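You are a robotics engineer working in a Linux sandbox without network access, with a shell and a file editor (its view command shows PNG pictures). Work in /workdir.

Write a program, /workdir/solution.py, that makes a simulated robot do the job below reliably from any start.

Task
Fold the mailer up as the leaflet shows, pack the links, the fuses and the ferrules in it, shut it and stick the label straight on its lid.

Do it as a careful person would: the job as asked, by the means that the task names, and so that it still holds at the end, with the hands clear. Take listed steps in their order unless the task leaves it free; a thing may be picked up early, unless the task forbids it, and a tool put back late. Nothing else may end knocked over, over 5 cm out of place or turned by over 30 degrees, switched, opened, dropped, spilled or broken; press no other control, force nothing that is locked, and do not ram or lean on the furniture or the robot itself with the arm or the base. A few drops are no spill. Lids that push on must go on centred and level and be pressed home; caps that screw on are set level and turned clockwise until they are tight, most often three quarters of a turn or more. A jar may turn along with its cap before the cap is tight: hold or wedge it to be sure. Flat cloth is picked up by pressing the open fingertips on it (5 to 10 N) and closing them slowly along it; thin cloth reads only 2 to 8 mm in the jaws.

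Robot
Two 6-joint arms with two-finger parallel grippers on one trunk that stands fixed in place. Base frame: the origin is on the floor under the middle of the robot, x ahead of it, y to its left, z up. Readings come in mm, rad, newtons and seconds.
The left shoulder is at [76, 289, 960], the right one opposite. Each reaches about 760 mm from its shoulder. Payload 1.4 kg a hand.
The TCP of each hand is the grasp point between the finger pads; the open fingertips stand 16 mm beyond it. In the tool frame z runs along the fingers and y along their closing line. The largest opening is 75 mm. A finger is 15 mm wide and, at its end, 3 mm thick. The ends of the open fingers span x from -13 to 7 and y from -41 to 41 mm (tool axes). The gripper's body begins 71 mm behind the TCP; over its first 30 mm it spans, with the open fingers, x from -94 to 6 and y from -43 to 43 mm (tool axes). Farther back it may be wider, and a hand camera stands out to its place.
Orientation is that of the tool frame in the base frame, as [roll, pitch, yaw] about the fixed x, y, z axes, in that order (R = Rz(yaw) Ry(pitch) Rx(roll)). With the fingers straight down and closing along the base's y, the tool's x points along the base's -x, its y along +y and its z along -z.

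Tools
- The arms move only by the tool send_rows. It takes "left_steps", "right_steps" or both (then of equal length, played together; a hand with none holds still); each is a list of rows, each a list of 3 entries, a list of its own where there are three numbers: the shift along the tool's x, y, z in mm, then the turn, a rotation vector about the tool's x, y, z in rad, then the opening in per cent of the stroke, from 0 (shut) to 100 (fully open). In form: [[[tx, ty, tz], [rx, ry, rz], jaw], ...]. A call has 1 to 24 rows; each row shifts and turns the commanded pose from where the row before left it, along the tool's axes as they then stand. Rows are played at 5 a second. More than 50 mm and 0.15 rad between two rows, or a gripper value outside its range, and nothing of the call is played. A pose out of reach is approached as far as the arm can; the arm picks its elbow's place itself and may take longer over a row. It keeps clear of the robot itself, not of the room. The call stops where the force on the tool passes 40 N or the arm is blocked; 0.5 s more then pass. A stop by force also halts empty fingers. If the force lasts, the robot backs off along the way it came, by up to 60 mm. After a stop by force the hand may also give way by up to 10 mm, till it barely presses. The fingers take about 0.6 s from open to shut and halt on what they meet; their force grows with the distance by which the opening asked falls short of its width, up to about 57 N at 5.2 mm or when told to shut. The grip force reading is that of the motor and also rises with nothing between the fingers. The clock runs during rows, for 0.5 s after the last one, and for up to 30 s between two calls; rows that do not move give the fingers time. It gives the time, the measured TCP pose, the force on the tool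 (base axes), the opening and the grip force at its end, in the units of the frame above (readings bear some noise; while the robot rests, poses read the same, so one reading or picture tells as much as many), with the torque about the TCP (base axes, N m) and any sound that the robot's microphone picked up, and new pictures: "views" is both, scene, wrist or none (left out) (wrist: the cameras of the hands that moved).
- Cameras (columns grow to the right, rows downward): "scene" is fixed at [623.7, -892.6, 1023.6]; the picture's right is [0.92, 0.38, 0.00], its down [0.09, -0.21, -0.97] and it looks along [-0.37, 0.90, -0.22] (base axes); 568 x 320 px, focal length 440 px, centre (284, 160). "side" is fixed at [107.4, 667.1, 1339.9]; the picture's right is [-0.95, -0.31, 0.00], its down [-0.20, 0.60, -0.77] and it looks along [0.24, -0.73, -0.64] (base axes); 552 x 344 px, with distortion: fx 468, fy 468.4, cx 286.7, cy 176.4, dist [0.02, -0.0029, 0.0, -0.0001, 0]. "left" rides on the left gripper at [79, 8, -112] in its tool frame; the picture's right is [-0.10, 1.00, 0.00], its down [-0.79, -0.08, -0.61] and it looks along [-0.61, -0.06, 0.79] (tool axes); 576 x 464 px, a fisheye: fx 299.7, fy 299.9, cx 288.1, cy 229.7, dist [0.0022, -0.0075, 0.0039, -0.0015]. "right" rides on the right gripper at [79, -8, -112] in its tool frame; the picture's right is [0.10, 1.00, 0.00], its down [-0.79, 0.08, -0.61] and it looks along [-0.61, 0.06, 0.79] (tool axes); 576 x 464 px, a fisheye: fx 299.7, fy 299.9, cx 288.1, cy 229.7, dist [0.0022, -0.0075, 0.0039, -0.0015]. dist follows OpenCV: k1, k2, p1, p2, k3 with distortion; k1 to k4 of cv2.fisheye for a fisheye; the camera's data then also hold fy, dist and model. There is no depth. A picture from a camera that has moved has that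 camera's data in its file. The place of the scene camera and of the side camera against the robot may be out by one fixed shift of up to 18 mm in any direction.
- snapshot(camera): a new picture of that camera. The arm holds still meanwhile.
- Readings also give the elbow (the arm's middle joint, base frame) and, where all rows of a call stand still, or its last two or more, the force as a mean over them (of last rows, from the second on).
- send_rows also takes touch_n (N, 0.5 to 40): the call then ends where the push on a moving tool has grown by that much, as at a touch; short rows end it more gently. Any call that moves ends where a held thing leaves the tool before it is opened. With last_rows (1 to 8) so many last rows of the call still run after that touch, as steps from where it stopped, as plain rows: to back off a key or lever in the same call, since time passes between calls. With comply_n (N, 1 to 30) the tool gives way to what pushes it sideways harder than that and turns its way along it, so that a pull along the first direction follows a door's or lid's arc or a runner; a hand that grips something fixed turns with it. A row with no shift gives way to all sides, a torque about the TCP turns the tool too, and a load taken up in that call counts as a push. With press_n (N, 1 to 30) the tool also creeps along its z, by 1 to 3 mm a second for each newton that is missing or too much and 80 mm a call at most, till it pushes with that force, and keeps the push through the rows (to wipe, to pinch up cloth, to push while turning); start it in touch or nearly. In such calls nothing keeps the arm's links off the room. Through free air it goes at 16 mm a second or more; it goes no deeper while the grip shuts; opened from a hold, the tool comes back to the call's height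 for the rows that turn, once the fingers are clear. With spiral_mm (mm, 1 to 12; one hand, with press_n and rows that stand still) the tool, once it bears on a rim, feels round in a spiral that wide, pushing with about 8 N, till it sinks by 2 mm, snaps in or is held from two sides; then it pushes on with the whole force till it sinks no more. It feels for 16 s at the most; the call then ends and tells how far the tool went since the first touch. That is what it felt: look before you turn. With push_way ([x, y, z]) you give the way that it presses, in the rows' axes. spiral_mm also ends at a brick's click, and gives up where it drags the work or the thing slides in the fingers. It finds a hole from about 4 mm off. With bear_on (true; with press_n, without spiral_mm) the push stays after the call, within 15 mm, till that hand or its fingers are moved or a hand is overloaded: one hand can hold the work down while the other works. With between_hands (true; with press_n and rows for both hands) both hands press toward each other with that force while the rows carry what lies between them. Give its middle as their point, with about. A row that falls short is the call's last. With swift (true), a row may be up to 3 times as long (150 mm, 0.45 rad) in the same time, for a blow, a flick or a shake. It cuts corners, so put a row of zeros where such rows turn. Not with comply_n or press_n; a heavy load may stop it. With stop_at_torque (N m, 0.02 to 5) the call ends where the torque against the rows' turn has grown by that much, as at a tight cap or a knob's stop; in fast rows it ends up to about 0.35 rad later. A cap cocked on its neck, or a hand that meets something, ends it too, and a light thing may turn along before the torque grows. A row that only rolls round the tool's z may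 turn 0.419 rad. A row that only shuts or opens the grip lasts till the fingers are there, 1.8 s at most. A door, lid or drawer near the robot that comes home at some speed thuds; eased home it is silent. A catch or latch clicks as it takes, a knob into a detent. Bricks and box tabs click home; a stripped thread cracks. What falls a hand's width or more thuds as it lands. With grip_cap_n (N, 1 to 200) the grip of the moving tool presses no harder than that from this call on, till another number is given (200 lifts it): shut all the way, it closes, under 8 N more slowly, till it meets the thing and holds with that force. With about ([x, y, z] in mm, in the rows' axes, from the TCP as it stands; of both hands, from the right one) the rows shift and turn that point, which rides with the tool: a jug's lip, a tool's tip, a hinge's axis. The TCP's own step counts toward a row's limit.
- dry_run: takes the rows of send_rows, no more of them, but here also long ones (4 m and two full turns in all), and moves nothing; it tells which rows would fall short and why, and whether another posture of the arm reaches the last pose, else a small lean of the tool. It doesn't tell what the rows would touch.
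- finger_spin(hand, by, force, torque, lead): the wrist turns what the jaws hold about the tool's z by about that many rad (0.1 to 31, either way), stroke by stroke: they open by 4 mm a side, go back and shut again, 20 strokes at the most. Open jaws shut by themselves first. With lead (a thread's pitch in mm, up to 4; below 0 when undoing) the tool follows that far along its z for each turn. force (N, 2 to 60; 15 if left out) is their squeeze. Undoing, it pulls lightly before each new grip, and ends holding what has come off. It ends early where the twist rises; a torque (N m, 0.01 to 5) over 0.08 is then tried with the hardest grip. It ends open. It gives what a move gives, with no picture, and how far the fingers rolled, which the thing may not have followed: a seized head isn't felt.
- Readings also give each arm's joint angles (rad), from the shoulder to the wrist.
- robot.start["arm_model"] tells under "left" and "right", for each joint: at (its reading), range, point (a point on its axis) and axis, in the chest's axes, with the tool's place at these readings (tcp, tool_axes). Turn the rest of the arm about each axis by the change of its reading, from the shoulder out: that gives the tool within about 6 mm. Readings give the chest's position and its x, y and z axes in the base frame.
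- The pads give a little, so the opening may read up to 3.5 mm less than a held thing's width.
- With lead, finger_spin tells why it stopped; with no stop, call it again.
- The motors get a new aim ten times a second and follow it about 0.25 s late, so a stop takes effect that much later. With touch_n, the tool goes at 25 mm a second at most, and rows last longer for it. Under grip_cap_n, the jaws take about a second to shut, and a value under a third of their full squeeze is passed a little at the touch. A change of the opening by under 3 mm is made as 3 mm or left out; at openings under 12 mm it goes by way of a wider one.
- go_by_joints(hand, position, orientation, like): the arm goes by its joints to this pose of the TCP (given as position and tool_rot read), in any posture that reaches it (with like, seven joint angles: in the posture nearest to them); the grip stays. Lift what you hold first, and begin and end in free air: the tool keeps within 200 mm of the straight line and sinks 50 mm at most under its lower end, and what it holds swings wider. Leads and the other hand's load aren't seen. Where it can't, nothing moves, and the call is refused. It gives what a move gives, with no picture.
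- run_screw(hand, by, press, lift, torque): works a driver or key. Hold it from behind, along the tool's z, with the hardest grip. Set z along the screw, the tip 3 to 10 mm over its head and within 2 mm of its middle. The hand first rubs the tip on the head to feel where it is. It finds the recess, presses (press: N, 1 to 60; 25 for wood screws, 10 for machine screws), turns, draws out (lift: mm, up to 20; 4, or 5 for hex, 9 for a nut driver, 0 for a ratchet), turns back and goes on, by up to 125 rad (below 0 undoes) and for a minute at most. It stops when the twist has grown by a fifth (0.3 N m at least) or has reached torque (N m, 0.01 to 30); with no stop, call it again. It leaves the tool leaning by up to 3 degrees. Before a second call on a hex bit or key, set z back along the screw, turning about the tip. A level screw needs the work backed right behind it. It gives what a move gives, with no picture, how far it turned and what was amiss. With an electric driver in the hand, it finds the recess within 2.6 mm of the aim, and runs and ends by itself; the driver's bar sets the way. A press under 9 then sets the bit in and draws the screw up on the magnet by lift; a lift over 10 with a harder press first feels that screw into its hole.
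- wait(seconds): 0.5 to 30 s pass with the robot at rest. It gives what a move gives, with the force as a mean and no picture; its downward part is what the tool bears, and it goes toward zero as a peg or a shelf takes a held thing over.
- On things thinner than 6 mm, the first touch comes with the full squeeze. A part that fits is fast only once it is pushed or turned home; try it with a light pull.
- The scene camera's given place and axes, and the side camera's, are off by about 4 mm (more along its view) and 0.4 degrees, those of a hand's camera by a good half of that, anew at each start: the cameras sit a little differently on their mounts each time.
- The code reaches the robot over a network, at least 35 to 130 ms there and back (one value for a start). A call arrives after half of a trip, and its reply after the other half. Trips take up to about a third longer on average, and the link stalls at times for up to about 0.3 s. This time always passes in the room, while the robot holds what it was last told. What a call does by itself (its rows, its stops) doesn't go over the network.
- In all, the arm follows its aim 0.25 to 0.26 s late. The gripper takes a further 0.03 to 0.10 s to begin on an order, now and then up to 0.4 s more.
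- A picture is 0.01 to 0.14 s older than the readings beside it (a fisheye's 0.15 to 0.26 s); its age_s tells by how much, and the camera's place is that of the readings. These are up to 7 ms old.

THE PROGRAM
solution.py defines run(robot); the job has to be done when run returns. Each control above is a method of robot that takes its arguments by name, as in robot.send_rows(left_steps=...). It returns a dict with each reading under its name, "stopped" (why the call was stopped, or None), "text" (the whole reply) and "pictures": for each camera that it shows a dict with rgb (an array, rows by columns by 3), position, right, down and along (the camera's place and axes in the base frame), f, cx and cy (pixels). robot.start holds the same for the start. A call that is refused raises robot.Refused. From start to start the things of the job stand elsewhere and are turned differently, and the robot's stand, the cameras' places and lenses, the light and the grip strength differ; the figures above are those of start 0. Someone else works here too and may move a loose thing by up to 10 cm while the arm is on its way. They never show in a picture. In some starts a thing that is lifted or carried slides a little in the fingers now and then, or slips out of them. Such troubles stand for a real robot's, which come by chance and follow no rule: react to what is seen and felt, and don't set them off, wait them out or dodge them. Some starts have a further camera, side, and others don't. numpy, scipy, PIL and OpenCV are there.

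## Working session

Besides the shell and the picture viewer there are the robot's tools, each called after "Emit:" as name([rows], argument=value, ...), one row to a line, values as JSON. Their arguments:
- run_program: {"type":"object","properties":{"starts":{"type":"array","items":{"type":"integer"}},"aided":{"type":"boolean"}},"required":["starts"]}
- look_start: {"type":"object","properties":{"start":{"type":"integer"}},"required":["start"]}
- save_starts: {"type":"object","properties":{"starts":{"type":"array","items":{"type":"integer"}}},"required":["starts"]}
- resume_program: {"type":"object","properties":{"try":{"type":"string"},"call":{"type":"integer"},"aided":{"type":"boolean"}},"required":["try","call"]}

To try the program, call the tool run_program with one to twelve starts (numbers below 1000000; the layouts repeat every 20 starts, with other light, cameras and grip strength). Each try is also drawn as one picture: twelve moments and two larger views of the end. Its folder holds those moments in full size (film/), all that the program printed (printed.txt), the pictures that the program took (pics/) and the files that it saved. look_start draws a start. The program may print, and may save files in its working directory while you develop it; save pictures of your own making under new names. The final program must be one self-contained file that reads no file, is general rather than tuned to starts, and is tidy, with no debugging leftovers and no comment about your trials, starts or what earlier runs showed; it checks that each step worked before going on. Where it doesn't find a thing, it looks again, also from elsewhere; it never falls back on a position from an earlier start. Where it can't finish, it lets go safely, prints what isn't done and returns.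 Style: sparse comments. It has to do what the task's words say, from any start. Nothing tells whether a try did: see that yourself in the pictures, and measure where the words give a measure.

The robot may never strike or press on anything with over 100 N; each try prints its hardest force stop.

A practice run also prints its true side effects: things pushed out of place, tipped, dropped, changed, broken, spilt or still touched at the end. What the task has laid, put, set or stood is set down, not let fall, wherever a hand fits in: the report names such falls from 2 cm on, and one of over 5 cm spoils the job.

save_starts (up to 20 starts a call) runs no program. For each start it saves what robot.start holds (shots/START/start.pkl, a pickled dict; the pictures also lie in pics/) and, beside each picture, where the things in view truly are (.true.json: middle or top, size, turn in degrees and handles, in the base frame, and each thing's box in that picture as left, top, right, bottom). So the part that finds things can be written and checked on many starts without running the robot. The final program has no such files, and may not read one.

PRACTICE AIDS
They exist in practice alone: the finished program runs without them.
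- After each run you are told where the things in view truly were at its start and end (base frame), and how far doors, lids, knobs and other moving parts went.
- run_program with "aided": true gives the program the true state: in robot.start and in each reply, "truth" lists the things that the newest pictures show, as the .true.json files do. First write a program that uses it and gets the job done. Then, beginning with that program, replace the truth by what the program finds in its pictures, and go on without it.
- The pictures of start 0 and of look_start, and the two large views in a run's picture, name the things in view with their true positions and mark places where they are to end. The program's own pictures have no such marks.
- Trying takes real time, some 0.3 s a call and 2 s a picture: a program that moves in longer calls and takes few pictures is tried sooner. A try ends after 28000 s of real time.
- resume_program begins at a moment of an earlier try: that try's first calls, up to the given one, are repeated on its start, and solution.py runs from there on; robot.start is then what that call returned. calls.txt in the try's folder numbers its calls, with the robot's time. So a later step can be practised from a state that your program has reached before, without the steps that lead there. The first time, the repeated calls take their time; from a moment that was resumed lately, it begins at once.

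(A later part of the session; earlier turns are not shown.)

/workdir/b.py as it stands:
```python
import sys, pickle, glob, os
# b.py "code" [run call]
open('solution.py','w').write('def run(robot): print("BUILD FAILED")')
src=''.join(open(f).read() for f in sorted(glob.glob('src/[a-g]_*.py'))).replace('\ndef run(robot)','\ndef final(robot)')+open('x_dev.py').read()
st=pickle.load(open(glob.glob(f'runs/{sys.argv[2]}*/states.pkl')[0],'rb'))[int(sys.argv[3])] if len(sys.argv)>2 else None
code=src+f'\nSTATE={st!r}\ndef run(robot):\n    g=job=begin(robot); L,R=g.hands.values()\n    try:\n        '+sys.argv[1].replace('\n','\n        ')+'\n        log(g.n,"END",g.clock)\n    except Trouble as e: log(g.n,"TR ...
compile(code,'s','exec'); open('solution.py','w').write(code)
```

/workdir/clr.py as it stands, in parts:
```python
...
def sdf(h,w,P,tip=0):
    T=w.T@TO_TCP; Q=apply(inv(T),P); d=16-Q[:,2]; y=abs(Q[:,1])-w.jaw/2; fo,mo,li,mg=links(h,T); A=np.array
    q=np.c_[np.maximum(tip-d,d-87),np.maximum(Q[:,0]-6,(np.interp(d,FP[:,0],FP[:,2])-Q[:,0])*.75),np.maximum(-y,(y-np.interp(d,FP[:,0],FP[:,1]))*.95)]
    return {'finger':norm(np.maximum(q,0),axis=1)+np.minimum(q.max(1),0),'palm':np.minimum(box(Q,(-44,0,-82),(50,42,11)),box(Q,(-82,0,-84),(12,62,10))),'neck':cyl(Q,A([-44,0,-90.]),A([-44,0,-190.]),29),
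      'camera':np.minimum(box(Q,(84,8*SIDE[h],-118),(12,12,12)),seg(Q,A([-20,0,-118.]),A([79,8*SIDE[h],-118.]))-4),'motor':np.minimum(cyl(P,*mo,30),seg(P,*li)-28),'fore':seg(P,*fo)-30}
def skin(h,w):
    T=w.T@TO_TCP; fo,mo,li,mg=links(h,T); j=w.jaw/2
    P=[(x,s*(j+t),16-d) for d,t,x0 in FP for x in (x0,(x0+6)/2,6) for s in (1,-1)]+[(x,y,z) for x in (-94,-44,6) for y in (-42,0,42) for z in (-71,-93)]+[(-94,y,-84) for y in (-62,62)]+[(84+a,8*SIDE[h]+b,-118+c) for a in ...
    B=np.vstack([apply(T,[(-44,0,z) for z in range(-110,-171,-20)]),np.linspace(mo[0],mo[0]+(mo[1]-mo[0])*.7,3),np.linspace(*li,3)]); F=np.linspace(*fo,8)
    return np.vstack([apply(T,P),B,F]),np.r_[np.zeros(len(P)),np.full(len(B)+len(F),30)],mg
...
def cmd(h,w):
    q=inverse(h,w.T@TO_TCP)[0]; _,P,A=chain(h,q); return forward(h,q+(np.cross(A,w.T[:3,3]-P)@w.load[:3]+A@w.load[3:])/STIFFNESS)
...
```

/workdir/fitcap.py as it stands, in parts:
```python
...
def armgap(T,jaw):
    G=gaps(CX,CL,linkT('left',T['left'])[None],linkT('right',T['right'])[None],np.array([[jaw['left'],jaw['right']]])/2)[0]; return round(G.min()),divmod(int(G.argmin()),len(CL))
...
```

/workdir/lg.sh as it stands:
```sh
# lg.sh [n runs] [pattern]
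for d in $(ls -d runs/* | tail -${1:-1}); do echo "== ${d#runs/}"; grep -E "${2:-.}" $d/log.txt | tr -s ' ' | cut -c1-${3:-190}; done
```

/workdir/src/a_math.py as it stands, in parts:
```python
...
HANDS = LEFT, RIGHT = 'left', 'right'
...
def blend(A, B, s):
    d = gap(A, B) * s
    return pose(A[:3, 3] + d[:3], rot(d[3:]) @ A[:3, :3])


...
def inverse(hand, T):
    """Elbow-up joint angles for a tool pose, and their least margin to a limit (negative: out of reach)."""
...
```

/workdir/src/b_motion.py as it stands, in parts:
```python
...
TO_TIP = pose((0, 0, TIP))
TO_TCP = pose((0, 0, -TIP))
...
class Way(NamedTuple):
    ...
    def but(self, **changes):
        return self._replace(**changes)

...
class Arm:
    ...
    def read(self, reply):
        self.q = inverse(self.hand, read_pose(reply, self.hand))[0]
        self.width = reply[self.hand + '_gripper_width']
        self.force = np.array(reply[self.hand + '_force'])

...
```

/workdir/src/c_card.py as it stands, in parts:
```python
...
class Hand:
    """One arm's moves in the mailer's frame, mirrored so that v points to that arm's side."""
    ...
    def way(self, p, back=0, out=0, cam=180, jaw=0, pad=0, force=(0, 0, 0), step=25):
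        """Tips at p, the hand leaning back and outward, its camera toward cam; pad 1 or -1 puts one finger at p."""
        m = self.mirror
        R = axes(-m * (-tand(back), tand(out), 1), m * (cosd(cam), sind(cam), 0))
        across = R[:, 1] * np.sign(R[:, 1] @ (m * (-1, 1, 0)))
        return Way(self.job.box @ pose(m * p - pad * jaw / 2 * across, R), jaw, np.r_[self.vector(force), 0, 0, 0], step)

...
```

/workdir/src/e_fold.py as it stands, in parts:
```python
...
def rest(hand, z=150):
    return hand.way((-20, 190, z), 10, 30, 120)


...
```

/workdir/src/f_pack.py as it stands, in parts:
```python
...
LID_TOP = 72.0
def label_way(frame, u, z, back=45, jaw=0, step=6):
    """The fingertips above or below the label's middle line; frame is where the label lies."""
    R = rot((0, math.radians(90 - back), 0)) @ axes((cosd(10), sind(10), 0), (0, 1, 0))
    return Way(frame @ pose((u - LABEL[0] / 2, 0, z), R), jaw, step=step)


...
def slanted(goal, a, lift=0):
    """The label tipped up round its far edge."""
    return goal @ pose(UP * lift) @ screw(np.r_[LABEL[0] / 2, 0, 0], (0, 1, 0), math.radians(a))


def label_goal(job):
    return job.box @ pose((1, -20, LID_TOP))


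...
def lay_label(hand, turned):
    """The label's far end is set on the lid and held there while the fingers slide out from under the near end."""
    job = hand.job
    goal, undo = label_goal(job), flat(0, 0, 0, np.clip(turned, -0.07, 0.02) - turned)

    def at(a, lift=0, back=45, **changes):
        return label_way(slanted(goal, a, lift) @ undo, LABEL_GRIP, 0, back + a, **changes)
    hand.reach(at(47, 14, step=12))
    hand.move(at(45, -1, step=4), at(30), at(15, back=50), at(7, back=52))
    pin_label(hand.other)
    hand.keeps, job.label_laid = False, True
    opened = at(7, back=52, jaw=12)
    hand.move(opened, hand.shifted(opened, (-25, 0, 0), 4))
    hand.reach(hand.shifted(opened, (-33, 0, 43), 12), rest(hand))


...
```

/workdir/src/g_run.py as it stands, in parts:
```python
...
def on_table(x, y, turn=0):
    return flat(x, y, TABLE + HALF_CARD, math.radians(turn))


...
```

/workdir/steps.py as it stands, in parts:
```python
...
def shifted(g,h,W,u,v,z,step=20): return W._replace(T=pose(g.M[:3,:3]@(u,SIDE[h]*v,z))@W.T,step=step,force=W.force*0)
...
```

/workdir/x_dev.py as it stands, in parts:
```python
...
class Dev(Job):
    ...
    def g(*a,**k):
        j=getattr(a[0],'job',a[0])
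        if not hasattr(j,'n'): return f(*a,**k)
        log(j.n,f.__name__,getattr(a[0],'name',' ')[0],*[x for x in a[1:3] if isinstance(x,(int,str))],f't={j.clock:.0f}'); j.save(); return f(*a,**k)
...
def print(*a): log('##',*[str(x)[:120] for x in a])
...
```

Emit:
resume_program(try="136_start20", call=418, aided=true)

```text
start 20: the program ran to its end; ended at 895 s after 89 calls; force stops 0; side effects: none; picture: runs/140_start20/film.png
truly, at the start (base frame, mm): mailer middle [279.0, 31.0, 721.0], turned -111.0 degrees; links middle [483.0, -191.0, 737.0], turned 5.0 degrees; mailer inside top [283.0, 29.0, 723.0], turned -111.0 degrees; fuses middle [489.0, -269.0, 737.0], turned 5.0 degrees; ferrules middle [495.0, -346.0, 737.0], turned 5.0 degrees; label middle [397.0, 340.0, 795.0], turned -91.0 degrees; mailer front wall middle [198.0, 61.0, 721.0], turned to 0.0 degrees (shut 90.0, open 0.0); mailer left outer wall middle [321.0, 142.0, 721.0], turned to -0.0 degrees (shut 90.0, open 0.0); mailer left front ear middle [235.0, 157.0, 721.0], turned to -0.0 degrees (shut 90.0, open 0.0); mailer back wall middle [361.0, 0.0, 721.0], turned to -0.0 degrees (shut 90.0, open 0.0); mailer left back ear middle [395.0, 97.0, 721.0], turned to 0.0 degrees (shut 90.0, open 0.0); mailer left wall top middle [335.0, 178.0, 721.0], turned to -0.0 degrees (shut 90.0, open 0.0); mailer right front ear middle [163.0, -36.0, 721.0], turned to -0.0 degrees (shut 90.0, open 0.0); mailer right outer wall middle [237.0, -81.0, 721.0], turned to -0.0 degrees (shut 90.0, open 0.0); mailer right back ear middle [323.0, -96.0, 721.0], turned to 0.0 degrees (shut 90.0, open 0.0); mailer left inner wall middle [348.0, 214.0, 721.0], turned to -0.0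 degrees (shut 90.0, open 0.0)
truly, at the end (base frame, mm): mailer middle [457.0, -16.0, 721.0], turned -96.0 degrees; links middle [455.0, -18.0, 731.0], turned -5.0 degrees; mailer inside top [461.0, -16.0, 723.0], turned -96.0 degrees; fuses middle [450.0, -15.0, 747.0], turned -4.0 degrees; ferrules middle [448.0, -16.0, 763.0], turned -5.0 degrees; label middle [454.0, -35.0, 792.0], turned -96.0 degrees; mailer left wall top middle [465.0, 64.0, 793.0], turned to 85.8 degrees (shut 90.0, open 0.0); mailer right wall top middle [449.0, -95.0, 792.0], turned to 94.4 degrees (shut 90.0, open 0.0); mailer left outer wall middle [465.0, 68.0, 757.0], turned to 89.6 degrees (shut 90.0, open 0.0); mailer left front ear middle [436.0, 67.0, 756.0], turned to 89.5 degrees (shut 90.0, open 0.0); mailer left inner wall middle [464.0, 61.0, 758.0], turned to 93.6 degrees (shut 90.0, open 0.0); mailer left lid wing middle [466.0, 55.0, 764.0], turned to 91.8 degrees (shut 90.0, open 0.0); mailer right outer wall middle [449.0, -99.0, 757.0], turned to 89.6 degrees (shut 90.0, open 0.0); mailer right front ear middle [420.0, -92.0, 756.0], turned to 89.5 degrees (shut 90.0, open 0.0); mailer right lid wing middle [452.0, -86.0, 764.0], turned to 92.5 degrees (shut 90.0, open 0.0); mailer right inner wall middle [449.0, -92.0, 757.0], turned to 85.0 degrees (shut 90.0, open 0.0)
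truly, parts that move: mailer front wall turns from 90 (shut) to 0 (open) degrees: 0 at the start, 0 to 153.5 on the way, 89.3 at the end; mailer left outer wall turns from 90 (shut) to 0 (open) degrees: -0 at the start, -0 to 90.4 on the way, 89.6 at the end; mailer left front ear turns from 90 (shut) to 0 (open) degrees: -0 at the start, -45.7 to 172 on the way, 89.5 at the end; mailer back wall turns from 90 (shut) to 0 (open) degrees: -0 at the start, -0 to 152.5 on the way, 91.1 at the end; mailer left back ear turns from 90 (shut) to 0 (open) degrees: 0 at the start, -43.6 to 157.4 on the way, 89.5 at the end; mailer left wall top turns from 90 (shut) to 0 (open) degrees: -0 at the start, -0.7 to 85.9 on the way, 85.8 at the end; mailer right front ear turns from 90 (shut) to 0 (open) degrees: -0 at the start, -45.7 to 168.4 on the way, 89.5 at the end; mailer right outer wall turns from 90 (shut) to 0 (open) degrees: -0 at the start, -0.4 to 90.4 on the way, 89.6 at the end
```

```bash
cd /workdir && ./lg.sh 1 . 150
```

```text
== 140_start20
 425 look box421,-2,-1,0 links@-2,-3,10,0,0 | e4,5,0 Ltop+6 Linner-6
 433 look box444,11,0,0 | e3,7,1 Ltop+6 Linner-6
435 peel_label l t=790
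 437 spot label -4,8,0,2 
 439 spot label -6,9,0,2 
 450 look label@14,-20,121,-90,48 | e3,8,1 Ltop+6
 turned -3.5
 453 snap hover label-tip 12,-9,-21 yaw -90.0 tilt 48 w0.2
453 lay_label l t=815
 ! 459 left hand (row 3: meet the other arm; short by 5.0 mm and 0.0 rad)
 ! 460 right hand (row 1: meet the other arm; short by 16.0 mm and 0.035 rad)
 ! 461 right hand (row 1: meet the other arm; short by 27.0 mm and 0.035 rad)
## Trying again: right hand out of reach, approached as far as the arm can: row 1 (row 1: the arm would meet the other arm; short by 27.0
461 withdraw l t=830
 ! 463 left hand (row 1: meet the other arm; short by 19.0 mm and 0.035 rad)
 ! 464 left hand (row 1: meet the other arm; short by 30.0 mm and 0.035 rad)
 ! 465 left hand (row 1: meet the other arm; short by 36.0 mm and 0.035 rad)
468 withdraw r t=842
 ! 470 right hand (row 11: joint 4 at its end (1 is at the shoulder); short by 11.0 mm and 0.0 rad)
 ! 471 right hand (row 1: joint 4 at its end (1 is at the shoulder); short by 38.0 mm and 0.07 rad)
 480 look box457,-16,-6,0 label@-1,-19,71,-90,3 | e2,7,1 Ltop+6
## Trying again: test
482 withdraw l t=856
484 withdraw r t=860
 492 look | e2,8,1 Ltop+6 Linner-6
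494 press_label r t=868
 505 look | e0,8,1 Ltop+6 Linner-6
507 END 895.2
```

```bash
cd /workdir && cat clr.py | cut -c1-220; grep -n -A14 "^def arms\|^def caps" scan.py | cut -c1-220 | head -50
```

```text
# design aid: clearances of ways against the card. from clr import *; g=rig(); ...
import glob,sys,pickle
exec(''.join(open(f).read() for f in sorted(glob.glob('/workdir/src/[a-c]_*.py'))))
np.set_printoptions(precision=1,suppress=True,linewidth=170)
FP=np.array([(0,2,-3.5),(16,4.5,-13),(30,7,-22),(50,15,-38),(68,23,-62),(76,23.5,-94),(87,23.5,-94)])
def _grid(P,st=5):
    P=np.array(P,float); G=np.stack(np.meshgrid(np.arange(P[:,0].min(),P[:,0].max(),st),np.arange(P[:,1].min(),P[:,1].max(),st)),-1).reshape(-1,2)
    G=G[[cv2.pointPolygonTest(np.float32(P),tuple(map(float,p)),False)>0 for p in G]]
    Ed=np.vstack([np.linspace(a,b,int(norm(a-b)/2)+2) for a,b in zip(P,np.roll(P,1,0))]); G=np.vstack([G.reshape(-1,2),Ed]); return np.c_[G,np.zeros(len(G))]
GRID={n:_grid(p.outline) for n,p in PANELS.items()}
def ang(**A):
    o={}
    for k,v in A.items():
        for n in PANELS:
            if k.replace('_',' ') in n and not(k=='lid' and n!='lid'): o[n]=v
    return o
BOXED=dict(wall=90,ear=90)
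def card(M,A): F=panel_frames(A); return {n:apply(M@F[n],GRID[n]) for n in PANELS}
def seg(P,a,b): t=np.clip((P-a)@(b-a)/((b-a)@(b-a)),0,1); return norm(P-a-t[:,None]*(b-a),axis=1)
def box(P,c,h): q=abs(P-c)-h; return norm(np.maximum(q,0),axis=1)+np.minimum(q.max(1),0)
def cyl(P,a,b,r):
    e=unit(b-a); t=(P-a)@e; q=np.c_[norm(P-a-t[:,None]*e,axis=1)-r,abs(t-norm(b-a)/2)-norm(b-a)/2]; return norm(np.maximum(q,0),axis=1)+np.minimum(q.max(1),0)
def links(h,T):
    q,mg=inverse(h,T); A=pose((0,300*SIDE[h],0)); ways=np.array([[0,0,-SIDE[h]],[0,1,0],[0,1,0],[0,1,0]],float); out=[]
    for at,w,a in zip(JOINT_AT,ways,q-JOINT_ZERO): A=A@screw(at,w,a); out.append(A)
    return apply(out[2],[(140,0,1284),(325,0,1284)]),apply(out[3],[(399,0,1320),(399,0,1380)]),apply(out[3],[(325,0,1284),(399,0,1330)]),mg
def sdf(h,w,P,tip=0):
    T=w.T@TO_TCP; Q=apply(inv(T),P); d=16-Q[:,2]; y=abs(Q[:,1])-w.jaw/2; fo,mo,li,mg=links(h,T); A=np.array
    q=np.c_[np.maximum(tip-d,d-87),np.maximum(Q[:,0]-6,(np.interp(d,FP[:,0],FP[:,2])-Q[:,0])*.75),np.maximum(-y,(y-np.interp(d,FP[:,0],FP[:,1]))*.95)]
    return {'finger':norm(np.maximum(q,0),axis=1)+np.minimum(q.max(1),0),'palm':np.minimum(box(Q,(-44,0,-82),(50,42,11)),box(Q,(-82,0,-84),(12,62,10))),'neck':cyl(Q,A([-44,0,-90.]),A([-44,0,-190.]),29),
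      'camera':np.minimum(box(Q,(84,8*SIDE[h],-118),(12,12,12)),seg(Q,A([-20,0,-118.]),A([79,8*SIDE[h],-118.]))-4),'motor':np.minimum(cyl(P,*mo,30),seg(P,*li)-28),'fore':seg(P,*fo)-30}
def skin(h,w):
    T=w.T@TO_TCP; fo,mo,li,mg=links(h,T); j=w.jaw/2
    P=[(x,s*(j+t),16-d) for d,t,x0 in FP for x in (x0,(x0+6)/2,6) for s in (1,-1)]+[(x,y,z) for x in (-94,-44,6) for y in (-42,0,42) for z in (-71,-93)]+[(-94,y,-84) for y in (-62,62)]+[(84+a,8*SIDE[h]+b,-118+c) for a in
    B=np.vstack([apply(T,[(-44,0,z) for z in range(-110,-171,-20)]),np.linspace(mo[0],mo[0]+(mo[1]-mo[0])*.7,3),np.linspace(*li,3)]); F=np.linspace(*fo,8)
    return np.vstack([apply(T,P),B,F]),np.r_[np.zeros(len(P)),np.full(len(B)+len(F),30)],mg
def sh(n): return n.replace('left ','L').replace('right ','R').replace(' wall','').replace('lid w','w').replace(' flap','')
def cmd(h,w):
    q=inverse(h,w.T@TO_TCP)[0]; _,P,A=chain(h,q); return forward(h,q+(np.cross(A,w.T[:3,3]-P)@w.load[:3]+A@w.load[3:])/STIFFNESS)
def least(ways,C,skip=(),tip=0,n=3):
    o=[]; names=[k for k in C if not any(s in k for s in skip)]; P=np.vstack([C[k] for k in names]); who=np.repeat(names,[len(C[k]) for k in names])
    for h,w in ways.items():
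        for k,v in sdf(h,w,P,tip).items(): i=v.argmin(); o.append((v[i]-1.4,h[0].upper()+k+'/'+sh(who[i])))
        Q,rad,mg=skin(h,w); o+=[(mg*200,h[0]+'joint'),((box(Q,(72,0,825),(100,400,35))-rad)[:-8].min()-12,h[0]+'slab'),((Q[:,2]-rad)[18:].min()-720,h[0]+'table')]
    if len(ways)>1:
        from fitcap import armgap
        o.append((armgap({h:cmd(h,w) for h,w in ways.items()},{h:w.jaw for h,w in ways.items()})[0]-15,'arms'))
    o=[(round(a),b) for a,b in sorted(o)]; return o[0] if n==1 else ' '.join(f'{b}:{a}' for a,b in o[:n])
class G:
    def __init__(s,x=372,y=0,yaw=0,**A):
        s.box=flat(x,y,721.4,math.radians(yaw)); s.angles={n:0 for n in PANELS}|ang(**A); s.heard='click'; s.skip=(); s.quiet=0
        s.arms={h:Arm(h,{h+'_position':(322,300*SIDE[h],938),h+'_tool_rot':(math.pi,0,math.pi),h+'_gripper_width':0,h+'_force':(0,0,0)}) for h in HANDS}; s.hands={h:Hand(s,h) for h in HANDS}
    def aim(s,h): return s.arms[h].aim
    def wait(s,t): pass
    def look(s,*a): pass
    def need(s,n,lo,hi=0): return max(s.angles[n],lo)
    def move(s,paths,*a,**k):
        C=card(s.box,s.angles)
        for h,W in paths.items():
            for w in W:
                s.arms[h].aim=w
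                if not s.quiet: print('  ',least({k:a.aim for k,a in s.arms.items()},C,s.skip))
        if not s.quiet: print('-')
def draw(ways,C,out='v/a.png',views=((0,2),(1,2),(1,0)),at=(400,0,830),k=1.1,size=400):
    ims=[]
    for a,b in views:
        im=np.full((size,size,3),255,np.uint8); f=lambda P:np.int32(np.c_[size/2+(P[:,a]-at[a])*k*(1 if a==0 else -1),size/2-(P[:,b]-at[b])*k])
        for n,P in C.items():
            for p in f(P): cv2.circle(im,tuple(map(int,p)),0,(40,110,170))
        for h,w in ways:
            Q,rad,_=skin(h,w); c=(200,0,0) if h==LEFT else (0,0,200)
            for i in (0,1): cv2.polylines(im,[cv2.convexHull(f(Q[i:18:2]))]+[cv2.convexHull(f(Q[12+i:42:2]))],True,c)
            cv2.polylines(im,[cv2.convexHull(f(Q[42:62])),cv2.convexHull(f(Q[62:70]))],True,c)
            for p in f(Q[70:]): cv2.circle(im,tuple(map(int,p)),int(30*k),c)
        ims.append(im)
    cv2.imwrite(out,np.hstack(ims))
49:def arms(ways,start=0):
50-    from fitcap import armgap
51-    return armgap({h:forward(h,inverse(h,cmdway(h,w).T@inv(END))[0]-CAL[start,h]) for h,w in ways.items()},{h:w.jaw for h,w in ways.items()})
```

```bash
cd /workdir && cat > t.py <<'EOF'
exec(open("/workdir/see.py").read())
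from fitcap import armgap
from clr import cmd, skin, sdf
class J: pass
class A:
    def __init__(s,h): s.h=h
    def joints(s,w): return inverse(s.h,w.T@TO_TCP)
def gp(l,r):
    W={LEFT:l,RIGHT:r}; g=armgap({h:cmd(h,w) for h,w in W.items()},{h:w.jaw for h,w in W.items()})
    Q,rad,_=skin(LEFT,l); d=min(((v-rad).min(),k,(v-rad).argmin()) for k,v in sdf(RIGHT,r.but(T=cmd(RIGHT,r)@TO_TIP),Q).items())
    return f'{g[0]:.0f}/{d[0]:.0f}{d[1][:2]}{d[2]}'
for back,out in ((-14,35),(-14,42),(-20,40)):
 print(back,out)
 for x,y,t in ((385,0,0),(385,-40,-4),(410,0,0),(430,-8,0),(444,11,0),(444,11,5),(470,0,0)):
    j=J(); j.arms={h:A(h) for h in HANDS}; j.box=on_table(x,y,t)
    r=Hand(j,RIGHT); l=Hand(j,LEFT)
    pin=r.way((27,24,LID_TOP),back,out,90,force=(0,0,-6))
    o=label_way(slanted(label_goal(j),7),12,0,59,12)
    ws=[o,l.shifted(o,(-25,0,0)),l.shifted(o,(-31,0,32)),l.shifted(o,(-33,0,43)),l.shifted(o,(-33,35,30))]
    ws.append(o.but(T=blend(ws[-1].T,rest(l).T,.25)))
    print(x,y,t,*[gp(w,pin) for w in ws],round(r.arm.joints(pin)[1],2))
EOF
./r t.py
```

```text
-14 35
385 0 0 28/42fi0 46/65fi0 43/69pa6 45/64pa0 53/73pa18 53/52pa24 0.75
385 -40 -4 29/42fi0 46/65fi0 43/69pa6 45/65pa0 55/74pa18 53/52pa24 0.8
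410 0 0 28/42fi0 45/65fi0 43/68pa6 45/63pa0 52/72pa12 52/53pa24 0.65
430 -8 0 27/42fi0 45/65fi0 43/68pa0 44/63pa0 52/72pa12 52/53pa24 0.56
444 11 0 27/42fi0 44/65fi0 43/67pa0 43/61pa0 50/71pa12 52/54pa24 0.42
444 11 5 27/42fi0 44/66fi0 30/68pa0 21/62pa0 45/72pa12 52/54pa24 0.21
470 0 0 26/43fi0 43/66fi0 14/67pa0 5/61fo76 38/71pa12 52/54pa24 0.1
-14 42
385 0 0 30/42fi0 47/65fi0 48/68pa6 44/63pa6 58/72pa18 58/53pa30 0.8
385 -40 -4 30/42fi0 47/65fi0 48/70pa6 46/64pa6 59/72pa18 57/52pa30 0.8
410 0 0 29/42fi0 46/65fi0 49/68pa6 43/62pa6 57/71pa18 59/53pa30 0.78
430 -8 0 29/42fi0 46/65fi0 49/67pa6 43/62pa6 56/71pa18 60/54pa30 0.69
444 11 0 29/43fi0 46/65fi0 49/66pa6 41/61pa6 55/71pa18 61/54pa30 0.64
444 11 5 29/43fi0 46/66fi0 47/66pa6 40/61pa6 55/71pa18 61/55pa30 0.41
470 0 0 29/43fi0 45/66fi0 41/66pa6 31/61pa6 54/71pa18 61/55pa30 0.33
-20 40
385 0 0 37/47fi0 55/70fi0 51/80pa0 53/75pa0 66/86pa18 69/67pa30 0.66
385 -40 -4 38/47fi0 55/70fi0 51/80pa6 53/77pa0 68/87pa18 68/67pa30 0.72
410 0 0 36/47fi0 54/70fi0 51/79pa0 53/75pa0 65/86pa18 69/68pa30 0.55
430 -8 0 36/48fi0 54/71fi0 51/79pa0 51/74pa0 65/86pa18 69/68pa30 0.44
444 11 0 36/48fi0 53/71fi0 34/78pa0 26/73pa0 57/86pa12 68/69pa30 0.22
444 11 5 14/49fi0 18/72fi0 -8/70fo76 -15/63fo76 15/73fo76 58/58fo76 -0.02
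470 0 0 -1/44fo76 -3/59fo76 -17/39fo76 -20/34fo76 18/50fo76 67/65fo76 -0.11
```

```bash
cd /workdir && sed -i 's/hand.shifted(opened, (-33, 0, 43), 12), rest(hand))/hand.shifted(opened, (-30, 0, 8), 10), hand.shifted(opened, (-35, 35, 32), 12), rest(hand))/' src/f_pack.py && grep -n "(-35, 35, 32)" src/f_pack.py && python3 b.py "g.fix=0; whole(g)"
```

```text
233:    hand.reach(hand.shifted(opened, (-30, 0, 8), 10), hand.shifted(opened, (-35, 35, 32), 12), rest(hand))
```

Emit:
run_program(starts=[100,110,111,112,113,114,115,116,117,118,119], aided=true)

```text
start 100: the program ran to its end; ended at 816 s after 448 calls; force stops 0; side effects: mb box lid is still touched; mb box right roll is still touched; picture: runs/141_start100/film.png
truly, at the start (base frame, mm): mailer middle [279.0, 31.0, 721.0], turned -111.0 degrees; links middle [483.0, -191.0, 737.0], turned 5.0 degrees; mailer inside top [283.0, 29.0, 723.0], turned -111.0 degrees; fuses middle [489.0, -269.0, 737.0], turned 5.0 degrees; ferrules middle [495.0, -346.0, 737.0], turned 5.0 degrees; label middle [397.0, 340.0, 795.0], turned -91.0 degrees; mailer left outer wall middle [321.0, 142.0, 721.0], turned to -0.0 degrees (shut 90.0, open 0.0); mailer left wall top middle [335.0, 178.0, 721.0], turned to -0.0 degrees (shut 90.0, open 0.0); mailer left back ear middle [395.0, 97.0, 721.0], turned to 0.0 degrees (shut 90.0, open 0.0); mailer left front ear middle [235.0, 157.0, 721.0], turned to -0.0 degrees (shut 90.0, open 0.0); mailer left inner wall middle [348.0, 214.0, 721.0], turned to -0.0 degrees (shut 90.0, open 0.0); mailer back wall middle [361.0, 0.0, 721.0], turned to -0.0 degrees (shut 90.0, open 0.0); mailer front wall middle [198.0, 61.0, 721.0], turned to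 0.0 degrees (shut 90.0, open 0.0); mailer left lid wing middle [474.0, 62.0, 721.0], turned to 0.0 degrees (shut 90.0, open 0.0); mailer lid middle [441.0, -30.0, 721.0], turned to -0.0 degrees (shut 90.0, open 0.0); mailer right back ear middle [323.0, -96.0, 721.0], turned to 0.0 degrees (shut 90.0, open 0.0)
truly, at the end (base frame, mm): mailer middle [385.0, 194.0, 721.0], turned -90.0 degrees; links middle [375.0, 191.0, 731.0], turned 0.0 degrees; mailer inside top [389.0, 194.0, 723.0], turned -90.0 degrees; fuses middle [380.0, 190.0, 747.0], turned 2.0 degrees; ferrules middle [377.0, 191.0, 763.0], turned -1.0 degrees; label middle [397.0, 340.0, 795.0], turned -91.0 degrees; mailer right wall top middle [385.0, 115.0, 793.0], turned to 84.4 degrees (shut 90.0, open 0.0); mailer right lid wing middle [382.0, 123.0, 776.0], turned to 92.7 degrees (shut 90.0, open 0.0); mailer right inner wall middle [385.0, 118.0, 758.0], turned to 95.0 degrees (shut 90.0, open 0.0); mailer right outer wall middle [385.0, 111.0, 757.0], turned to 90.4 degrees (shut 90.0, open 0.0); mailer right front ear middle [356.0, 115.0, 756.0], turned to 90.3 degrees (shut 90.0, open 0.0); mailer right back ear middle [413.0, 114.0, 755.0], turned to 90.1 degrees (shut 90.0, open 0.0); mailer lid middle [387.0, 194.0, 802.0], turned to 78.0 degrees (shut 90.0, open 0.0); mailer tuck flap middle [337.0, 194.0, 780.0], turned to 100.0 degrees (shut 90.0, open 0.0); mailer left wall top middle [386.0, 274.0, 792.0], turned to 93.9 degrees (shut 90.0, open 0.0); mailer front wall middle [334.0, 195.0, 757.0], turned to 89.8 degrees (shut 90.0, open 0.0)
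truly, parts that move: mailer left outer wall turns from 90 (shut) to 0 (open) degrees: -0 at the start, -0 to 90.5 on the way, 89.6 at the end; mailer left wall top turns from 90 (shut) to 0 (open) degrees: -0 at the start, -0.7 to 94.6 on the way, 93.9 at the end; mailer left back ear turns from 90 (shut) to 0 (open) degrees: 0 at the start, -41.9 to 164.4 on the way, 89.5 at the end; mailer left front ear turns from 90 (shut) to 0 (open) degrees: -0 at the start, -41.7 to 168.9 on the way, 89.5 at the end; mailer left inner wall turns from 90 (shut) to 0 (open) degrees: -0 at the start, -0 to 129 on the way, 85.5 at the end; mailer back wall turns from 90 (shut) to 0 (open) degrees: -0 at the start, -1.4 to 152 on the way, 90.9 at the end; mailer front wall turns from 90 (shut) to 0 (open) degrees: 0 at the start, 0 to 152.4 on the way, 89.8 at the end; mailer left lid wing turns from 90 (shut) to 0 (open) degrees: 0 at the start, 0 to 156 on the way, 92.4 at the end

start 110: the program ran to its end; ended at 774 s after 426 calls; force stops 0; side effects: none; picture: runs/141_start110/film.png
truly, at the start (base frame, mm): mailer middle [333.0, 52.0, 721.0], turned -58.0 degrees; links middle [489.0, -227.0, 737.0], turned 0.0 degrees; mailer inside top [336.0, 54.0, 723.0], turned -58.0 degrees; fuses middle [489.0, -305.0, 737.0], turned 0.0 degrees; ferrules middle [488.0, -383.0, 737.0], turned 0.0 degrees; label middle [377.0, 363.0, 795.0], turned -90.0 degrees; mailer left front ear middle [206.0, 94.0, 721.0], turned to -0.0 degrees (shut 90.0, open 0.0); mailer front wall middle [259.0, 6.0, 721.0], turned to 0.0 degrees (shut 90.0, open 0.0); mailer left outer wall middle [270.0, 153.0, 721.0], turned to -0.0 degrees (shut 90.0, open 0.0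); mailer left wall top middle [249.0, 186.0, 721.0], turned to -0.0 degrees (shut 90.0, open 0.0); mailer left back ear middle [351.0, 184.0, 721.0], turned to 0.0 degrees (shut 90.0, open 0.0); mailer back wall middle [407.0, 98.0, 721.0], turned to -0.0 degrees (shut 90.0, open 0.0); mailer left inner wall middle [229.0, 218.0, 721.0], turned to -0.0 degrees (shut 90.0, open 0.0); mailer right front ear middle [314.0, -80.0, 721.0], turned to -0.0 degrees (shut 90.0, open 0.0); mailer right outer wall middle [396.0, -49.0, 721.0], turned to -0.0 degrees (shut 90.0, open 0.0); mailer right back ear middle [459.0, 10.0, 721.0], turned to 0.0 degrees (shut 90.0, open 0.0)
truly, at the end (base frame, mm): mailer middle [389.0, -10.0, 721.0], turned -93.0 degrees; links middle [393.0, -11.0, 731.0], turned -2.0 degrees; mailer inside top [393.0, -10.0, 723.0], turned -93.0 degrees; fuses middle [392.0, -12.0, 747.0], turned -2.0 degrees; label middle [387.0, -32.0, 792.0], turned -93.0 degrees; mailer left wall top middle [393.0, 70.0, 792.0], turned to 93.9 degrees (shut 90.0, open 0.0); mailer right wall top middle [386.0, -90.0, 792.0], turned to 93.1 degrees (shut 90.0, open 0.0); mailer left outer wall middle [393.0, 73.0, 757.0], turned to 89.6 degrees (shut 90.0, open 0.0); mailer left front ear middle [364.0, 71.0, 756.0], turned to 89.5 degrees (shut 90.0, open 0.0); mailer right outer wall middle [386.0, -94.0, 757.0], turned to 89.6 degrees (shut 90.0, open 0.0); mailer left lid wing middle [395.0, 60.0, 764.0], turned to 93.4 degrees (shut 90.0, open 0.0); mailer left inner wall middle [393.0, 66.0, 757.0], turned to 85.5 degrees (shut 90.0, open 0.0); mailer right front ear middle [357.0, -89.0, 756.0], turned to 89.5 degrees (shut 90.0, open 0.0); mailer right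 lid wing middle [388.0, -81.0, 764.0], turned to 92.4 degrees (shut 90.0, open 0.0); mailer right inner wall middle [386.0, -86.0, 758.0], turned to 86.3 degrees (shut 90.0, open 0.0); mailer left back ear middle [421.0, 69.0, 755.0], turned to 89.5 degrees (shut 90.0, open 0.0)
truly, parts that move: mailer left front ear turns from 90 (shut) to 0 (open) degrees: -0 at the start, -41.8 to 171.8 on the way, 89.5 at the end; mailer front wall turns from 90 (shut) to 0 (open) degrees: 0 at the start, 0 to 152.4 on the way, 89.3 at the end; mailer left outer wall turns from 90 (shut) to 0 (open) degrees: -0 at the start, -0 to 90.4 on the way, 89.6 at the end; mailer left wall top turns from 90 (shut) to 0 (open) degrees: -0 at the start, -0.8 to 94.1 on the way, 93.9 at the end; mailer left back ear turns from 90 (shut) to 0 (open) degrees: 0 at the start, -53.8 to 164.3 on the way, 89.5 at the end; mailer back wall turns from 90 (shut) to 0 (open) degrees: -0 at the start, -0.3 to 155.6 on the way, 91.1 at the end; mailer left inner wall turns from 90 (shut) to 0 (open) degrees: -0 at the start, -0 to 125.6 on the way, 85.5 at the end; mailer right front ear turns from 90 (shut) to 0 (open) degrees: -0 at the start, -41.8 to 167.2 on the way, 89.5 at the end

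start 111: the program ran to its end; ended at 789 s after 430 calls; force stops 0; side effects: none; picture: runs/141_start111/film.png
truly, at the start (base frame, mm): mailer middle [290.0, -90.0, 721.0], turned -73.0 degrees; links middle [505.0, -209.0, 737.0], turned -1.0 degrees; mailer inside top [294.0, -89.0, 723.0], turned -73.0 degrees; fuses middle [503.0, -286.0, 737.0], turned -1.0 degrees; ferrules middle [501.0, -364.0, 737.0], turned -1.0 degrees; label middle [378.0, 376.0, 795.0], turned -90.0 degrees; mailer left back ear middle [343.0, 33.0, 721.0], turned to 0.0 degrees (shut 90.0, open 0.0); mailer left wall top middle [245.0, 61.0, 721.0], turned to -0.0 degrees (shut 90.0, open 0.0); mailer left outer wall middle [256.0, 24.0, 721.0], turned to -0.0 degrees (shut 90.0, open 0.0); mailer left inner wall middle [234.0, 97.0, 721.0], turned to -0.0 degrees (shut 90.0, open 0.0); mailer left lid wing middle [426.0, 53.0, 721.0], turned to 0.0 degrees (shut 90.0, open 0.0); mailer back wall middle [374.0, -65.0, 721.0], turned to -0.0 degrees (shut 90.0, open 0.0); mailer right inner wall middle [347.0, -278.0, 721.0], turned to -0.0 degrees (shut 90.0, open 0.0); mailer right wall top middle [336.0, -242.0, 721.0], turned to -0.0 degrees (shut 90.0, open 0.0); mailer lid middle [455.0, -41.0, 721.0], turned to -0.0 degrees (shut 90.0, open 0.0); mailer left front ear middle [179.0, -17.0, 721.0], turned to -0.0 degrees (shut 90.0, open 0.0)
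truly, at the end (base frame, mm): mailer middle [401.0, -14.0, 721.0], turned -91.0 degrees; links middle [406.0, -16.0, 731.0], turned -1.0 degrees; mailer inside top [405.0, -15.0, 723.0], turned -91.0 degrees; fuses middle [408.0, -16.0, 747.0], turned -1.0 degrees; ferrules middle [406.0, -16.0, 763.0], turned -2.0 degrees; label middle [398.0, -33.0, 792.0], turned -91.0 degrees; mailer left wall top middle [403.0, 66.0, 792.0], turned to 93.7 degrees (shut 90.0, open 0.0); mailer right wall top middle [400.0, -95.0, 792.0], turned to 91.0 degrees (shut 90.0, open 0.0); mailer left outer wall middle [403.0, 69.0, 757.0], turned to 89.6 degrees (shut 90.0, open 0.0); mailer right outer wall middle [399.0, -98.0, 757.0], turned to 89.6 degrees (shut 90.0, open 0.0); mailer left front ear middle [374.0, 66.0, 756.0], turned to 89.5 degrees (shut 90.0, open 0.0); mailer right front ear middle [370.0, -94.0, 756.0], turned to 89.5 degrees (shut 90.0, open 0.0); mailer left lid wing middle [405.0, 56.0, 764.0], turned to 93.5 degrees (shut 90.0, open 0.0); mailer left inner wall middle [403.0, 62.0, 757.0], turned to 85.7 degrees (shut 90.0, open 0.0); mailer right inner wall middle [400.0, -91.0, 758.0], turned to 88.5 degrees (shut 90.0, open 0.0); mailer right lid wing middle [402.0, -84.0, 764.0], turned to 96.2 degrees (shut 90.0, open 0.0)
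truly, parts that move: mailer left back ear turns from 90 (shut) to 0 (open) degrees: 0 at the start, -48.2 to 161.8 on the way, 89.5 at the end; mailer left wall top turns from 90 (shut) to 0 (open) degrees: -0 at the start, -1 to 93.9 on the way, 93.7 at the end; mailer left outer wall turns from 90 (shut) to 0 (open) degrees: -0 at the start, -0 to 90.4 on the way, 89.6 at the end; mailer left inner wall turns from 90 (shut) to 0 (open) degrees: -0 at the start, -0 to 125.2 on the way, 85.7 at the end; mailer left lid wing turns from 90 (shut) to 0 (open) degrees: 0 at the start, 0 to 157.6 on the way, 93.5 at the end; mailer back wall turns from 90 (shut) to 0 (open) degrees: -0 at the start, -0.5 to 153.8 on the way, 91.1 at the end; mailer right inner wall turns from 90 (shut) to 0 (open) degrees: -0 at the start, -0 to 122.7 on the way, 88.5 at the end; mailer right wall top turns from 90 (shut) to 0 (open) degrees: -0 at the start, -0.7 to 91.3 on the way, 91 at the end

start 112: the program ran to its end; ended at 840 s after 437 calls; force stops 0; side effects: none; picture: runs/141_start112/film.png
truly, at the start (base frame, mm): mailer middle [424.0, 65.0, 721.0], turned -107.0 degrees; links middle [577.0, -173.0, 737.0], turned -4.0 degrees; mailer inside top [428.0, 64.0, 723.0], turned -107.0 degrees; fuses middle [572.0, -251.0, 737.0], turned -4.0 degrees; ferrules middle [567.0, -329.0, 737.0], turned -4.0 degrees; label middle [494.0, 417.0, 795.0], turned -90.0 degrees; mailer front wall middle [341.0, 90.0, 721.0], turned to 0.0 degrees (shut 90.0, open 0.0); mailer left front ear middle [371.0, 188.0, 721.0], turned to -0.0 degrees (shut 90.0, open 0.0); mailer right front ear middle [313.0, -9.0, 721.0], turned to -0.0 degrees (shut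 90.0, open 0.0); mailer left outer wall middle [458.0, 179.0, 721.0], turned to -0.0 degrees (shut 90.0, open 0.0); mailer right outer wall middle [390.0, -49.0, 721.0], turned to -0.0 degrees (shut 90.0, open 0.0); mailer left wall top middle [469.0, 217.0, 721.0], turned to -0.0 degrees (shut 90.0, open 0.0); mailer right wall top middle [379.0, -86.0, 721.0], turned to -0.0 degrees (shut 90.0, open 0.0); mailer back wall middle [508.0, 41.0, 721.0], turned to -0.0 degrees (shut 90.0, open 0.0); mailer left back ear middle [535.0, 139.0, 721.0], turned to 0.0 degrees (shut 90.0, open 0.0); mailer left inner wall middle [480.0, 253.0, 721.0], turned to -0.0 degrees (shut 90.0, open 0.0)
truly, at the end (base frame, mm): mailer middle [401.0, -12.0, 721.0], turned -90.0 degrees; links middle [409.0, -12.0, 731.0], turned 2.0 degrees; mailer inside top [405.0, -12.0, 723.0], turned -90.0 degrees; fuses middle [412.0, -13.0, 747.0], turned 1.0 degrees; ferrules middle [412.0, -12.0, 763.0], turned 1.0 degrees; label middle [390.0, -26.0, 792.0], turned -89.0 degrees; mailer left wall top middle [401.0, 68.0, 792.0], turned to 91.8 degrees (shut 90.0, open 0.0); mailer right wall top middle [401.0, -92.0, 793.0], turned to 84.2 degrees (shut 90.0, open 0.0); mailer left outer wall middle [401.0, 71.0, 757.0], turned to 89.6 degrees (shut 90.0, open 0.0); mailer right outer wall middle [401.0, -96.0, 757.0], turned to 89.6 degrees (shut 90.0, open 0.0); mailer left front ear middle [372.0, 68.0, 756.0], turned to 89.5 degrees (shut 90.0, open 0.0); mailer right front ear middle [372.0, -92.0, 756.0], turned to 89.5 degrees (shut 90.0, open 0.0); mailer left lid wing middle [404.0, 59.0, 764.0], turned to 92.2 degrees (shut 90.0, open 0.0); mailer left inner wall middle [401.0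, 64.0, 758.0], turned to 87.6 degrees (shut 90.0, open 0.0); mailer right inner wall middle [401.0, -89.0, 759.0], turned to 95.2 degrees (shut 90.0, open 0.0); mailer right lid wing middle [403.0, -83.0, 764.0], turned to 93.0 degrees (shut 90.0, open 0.0)
truly, parts that move: mailer front wall turns from 90 (shut) to 0 (open) degrees: 0 at the start, 0 to 151.1 on the way, 89.3 at the end; mailer left front ear turns from 90 (shut) to 0 (open) degrees: -0 at the start, -36.9 to 168 on the way, 89.5 at the end; mailer right front ear turns from 90 (shut) to 0 (open) degrees: -0 at the start, -36.9 to 166.8 on the way, 89.5 at the end; mailer left outer wall turns from 90 (shut) to 0 (open) degrees: -0 at the start, -0 to 90.4 on the way, 89.6 at the end; mailer right outer wall turns from 90 (shut) to 0 (open) degrees: -0 at the start, -2.3 to 90.4 on the way, 89.6 at the end; mailer left wall top turns from 90 (shut) to 0 (open) degrees: -0 at the start, -0.9 to 92.1 on the way, 91.8 at the end; mailer right wall top turns from 90 (shut) to 0 (open) degrees: -0 at the start, -1.1 to 84.6 on the way, 84.2 at the end; mailer back wall turns from 90 (shut) to 0 (open) degrees: -0 at the start, -1.3 to 155.5 on the way, 91.1 at the end

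start 113: the program ran to its end; ended at 804 s after 449 calls; force stops 0; side effects: none; picture: runs/141_start113/film.png
truly, at the start (base frame, mm): mailer middle [317.0, -21.0, 721.0], turned -69.0 degrees; links middle [535.0, -149.0, 737.0], turned -1.0 degrees; mailer inside top [321.0, -20.0, 723.0], turned -69.0 degrees; fuses middle [533.0, -227.0, 737.0], turned -1.0 degrees; ferrules middle [532.0, -305.0, 737.0], turned -1.0 degrees; label middle [434.0, 360.0, 795.0], turned -89.0 degrees; mailer left back ear middle [359.0, 105.0, 721.0], turned to 0.0 degrees (shut 90.0, open 0.0); mailer left outer wall middle [273.0, 89.0, 721.0], turned to -0.0 degrees (shut 90.0, open 0.0); mailer right inner wall middle [389.0, -204.0, 721.0], turned to -0.0 degrees (shut 90.0, open 0.0); mailer left wall top middle [259.0, 125.0, 721.0], turned to -0.0 degrees (shut 90.0, open 0.0); mailer right wall top middle [375.0, -168.0, 721.0], turned to -0.0 degrees (shut 90.0, open 0.0); mailer left inner wall middle [245.0, 161.0, 721.0], turned to -0.0 degrees (shut 90.0, open 0.0); mailer back wall middle [398.0, 11.0, 721.0], turned to -0.0 degrees (shut 90.0, open 0.0); mailer left front ear middle [200.0, 43.0, 721.0], turned to -0.0 degrees (shut 90.0, open 0.0); mailer left lid wing middle [441.0, 133.0, 721.0], turned to 0.0 degrees (shut 90.0, open 0.0); mailer right outer wall middle [361.0, -132.0, 721.0], turned to -0.0 degrees (shut 90.0, open 0.0)
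truly, at the end (base frame, mm): mailer middle [378.0, -7.0, 721.0], turned -90.0 degrees; links middle [383.0, -9.0, 731.0], turned 0.0 degrees; mailer inside top [382.0, -7.0, 723.0], turned -90.0 degrees; fuses middle [382.0, -8.0, 747.0], turned 0.0 degrees; ferrules middle [382.0, -8.0, 763.0], turned -1.0 degrees; label middle [379.0, -28.0, 792.0], turned -91.0 degrees; mailer left wall top middle [379.0, 73.0, 792.0], turned to 94.4 degrees (shut 90.0, open 0.0); mailer right wall top middle [378.0, -87.0, 793.0], turned to 88.5 degrees (shut 90.0, open 0.0); mailer left outer wall middle [379.0, 77.0, 757.0], turned to 89.6 degrees (shut 90.0, open 0.0); mailer right outer wall middle [378.0, -90.0, 757.0], turned to 89.6 degrees (shut 90.0, open 0.0); mailer left front ear middle [350.0, 74.0, 756.0], turned to 89.5 degrees (shut 90.0, open 0.0); mailer right front ear middle [349.0, -87.0, 756.0], turned to 89.5 degrees (shut 90.0, open 0.0); mailer left lid wing middle [381.0, 66.0, 764.0], turned to 89.2 degrees (shut 90.0, open 0.0); mailer right lid wing middle [380.0, -79.0, 764.0], turned to 89.2 degrees (shut 90.0, open 0.0); mailer left inner wall middle [379.0, 70.0, 757.0], turned to 85.0 degrees (shut 90.0, open 0.0); mailer right inner wall middle [378.0, -83.0, 758.0], turned to 90.9 degrees (shut 90.0, open 0.0)
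truly, parts that move: mailer left back ear turns from 90 (shut) to 0 (open) degrees: 0 at the start, -54 to 158.8 on the way, 89.5 at the end; mailer left outer wall turns from 90 (shut) to 0 (open) degrees: -0 at the start, -0 to 90.4 on the way, 89.6 at the end; mailer right inner wall turns from 90 (shut) to 0 (open) degrees: -0 at the start, -0 to 128.7 on the way, 90.9 at the end; mailer left wall top turns from 90 (shut) to 0 (open) degrees: -0 at the start, -0.8 to 94.6 on the way, 94.4 at the end; mailer right wall top turns from 90 (shut) to 0 (open) degrees: -0 at the start, -0.7 to 88.9 on the way, 88.5 at the end; mailer left inner wall turns from 90 (shut) to 0 (open) degrees: -0 at the start, -0 to 129.7 on the way, 85 at the end; mailer back wall turns from 90 (shut) to 0 (open) degrees: -0 at the start, -2.5 to 155.5 on the way, 91.1 at the end; mailer left front ear turns from 90 (shut) to 0 (open) degrees: -0 at the start, -50.2 to 168 on the way, 89.5 at the end

start 114: the program ran to its end; ended at 798 s after 430 calls; force stops 0; side effects: none; picture: runs/141_start114/film.png
truly, at the start (base frame, mm): mailer middle [377.0, -18.0, 721.0], turned -79.0 degrees; links middle [598.0, -155.0, 737.0], turned -5.0 degrees; mailer inside top [381.0, -17.0, 723.0], turned -79.0 degrees; fuses middle [591.0, -233.0, 737.0], turned -5.0 degrees; ferrules middle [584.0, -310.0, 737.0], turned -5.0 degrees; label middle [485.0, 410.0, 795.0], turned -91.0 degrees; mailer right inner wall middle [416.0, -210.0, 721.0], turned to -0.0 degrees (shut 90.0, open 0.0); mailer right wall top middle [408.0, -173.0, 721.0], turned to -0.0 degrees (shut 90.0, open 0.0); mailer right front ear middle [314.0, -135.0, 721.0], turned to -0.0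 degrees (shut 90.0, open 0.0); mailer right outer wall middle [401.0, -135.0, 721.0], turned to -0.0 degrees (shut 90.0, open 0.0); mailer left front ear middle [273.0, 66.0, 721.0], turned to -0.0 degrees (shut 90.0, open 0.0); mailer right back ear middle [481.0, -102.0, 721.0], turned to 0.0 degrees (shut 90.0, open 0.0); mailer left outer wall middle [354.0, 99.0, 721.0], turned to -0.0 degrees (shut 90.0, open 0.0); mailer left wall top middle [346.0, 137.0, 721.0], turned to -0.0 degrees (shut 90.0, open 0.0); mailer front wall middle [292.0, -35.0, 721.0], turned to 0.0 degrees (shut 90.0, open 0.0); mailer left inner wall middle [339.0, 174.0, 721.0], turned to -0.0 degrees (shut 90.0, open 0.0)
truly, at the end (base frame, mm): mailer middle [383.0, -3.0, 721.0], turned -90.0 degrees; links middle [388.0, -6.0, 731.0], turned 2.0 degrees; mailer inside top [387.0, -3.0, 723.0], turned -90.0 degrees; fuses middle [387.0, -5.0, 747.0], turned 2.0 degrees; ferrules middle [386.0, -4.0, 763.0], turned 1.0 degrees; label middle [390.0, -27.0, 792.0], turned -90.0 degrees; mailer left wall top middle [382.0, 77.0, 793.0], turned to 88.6 degrees (shut 90.0, open 0.0); mailer right wall top middle [383.0, -83.0, 792.0], turned to 94.3 degrees (shut 90.0, open 0.0); mailer left outer wall middle [382.0, 81.0, 757.0], turned to 89.6 degrees (shut 90.0, open 0.0); mailer right outer wall middle [383.0, -86.0, 757.0], turned to 89.6 degrees (shut 90.0, open 0.0); mailer left front ear middle [353.0, 77.0, 756.0], turned to 89.5 degrees (shut 90.0, open 0.0); mailer left lid wing middle [385.0, 69.0, 764.0], turned to 89.6 degrees (shut 90.0, open 0.0); mailer left inner wall middle [382.0, 73.0, 758.0], turned to 90.9 degrees (shut 90.0, open 0.0); mailer right lid wing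 middle [385.0, -74.0, 764.0], turned to 91.6 degrees (shut 90.0, open 0.0); mailer right inner wall middle [383.0, -79.0, 757.0], turned to 85.1 degrees (shut 90.0, open 0.0); mailer left back ear middle [410.0, 77.0, 755.0], turned to 89.5 degrees (shut 90.0, open 0.0)
truly, parts that move: mailer right inner wall turns from 90 (shut) to 0 (open) degrees: -0 at the start, -0 to 124.7 on the way, 85.1 at the end; mailer right wall top turns from 90 (shut) to 0 (open) degrees: -0 at the start, -0.7 to 95 on the way, 94.3 at the end; mailer right front ear turns from 90 (shut) to 0 (open) degrees: -0 at the start, -41.8 to 167.9 on the way, 89.5 at the end; mailer right outer wall turns from 90 (shut) to 0 (open) degrees: -0 at the start, -1.5 to 90.4 on the way, 89.6 at the end; mailer left front ear turns from 90 (shut) to 0 (open) degrees: -0 at the start, -41.8 to 172 on the way, 89.5 at the end; mailer right back ear turns from 90 (shut) to 0 (open) degrees: 0 at the start, -55.7 to 157.5 on the way, 89.5 at the end; mailer left outer wall turns from 90 (shut) to 0 (open) degrees: -0 at the start, -0 to 90.4 on the way, 89.6 at the end; mailer left wall top turns from 90 (shut) to 0 (open) degrees: -0 at the start, -0.6 to 88.7 on the way, 88.6 at the end

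start 115: the program ran to its end; ended at 813 s after 425 calls; force stops 0; side effects: none; picture: runs/141_start115/film.png
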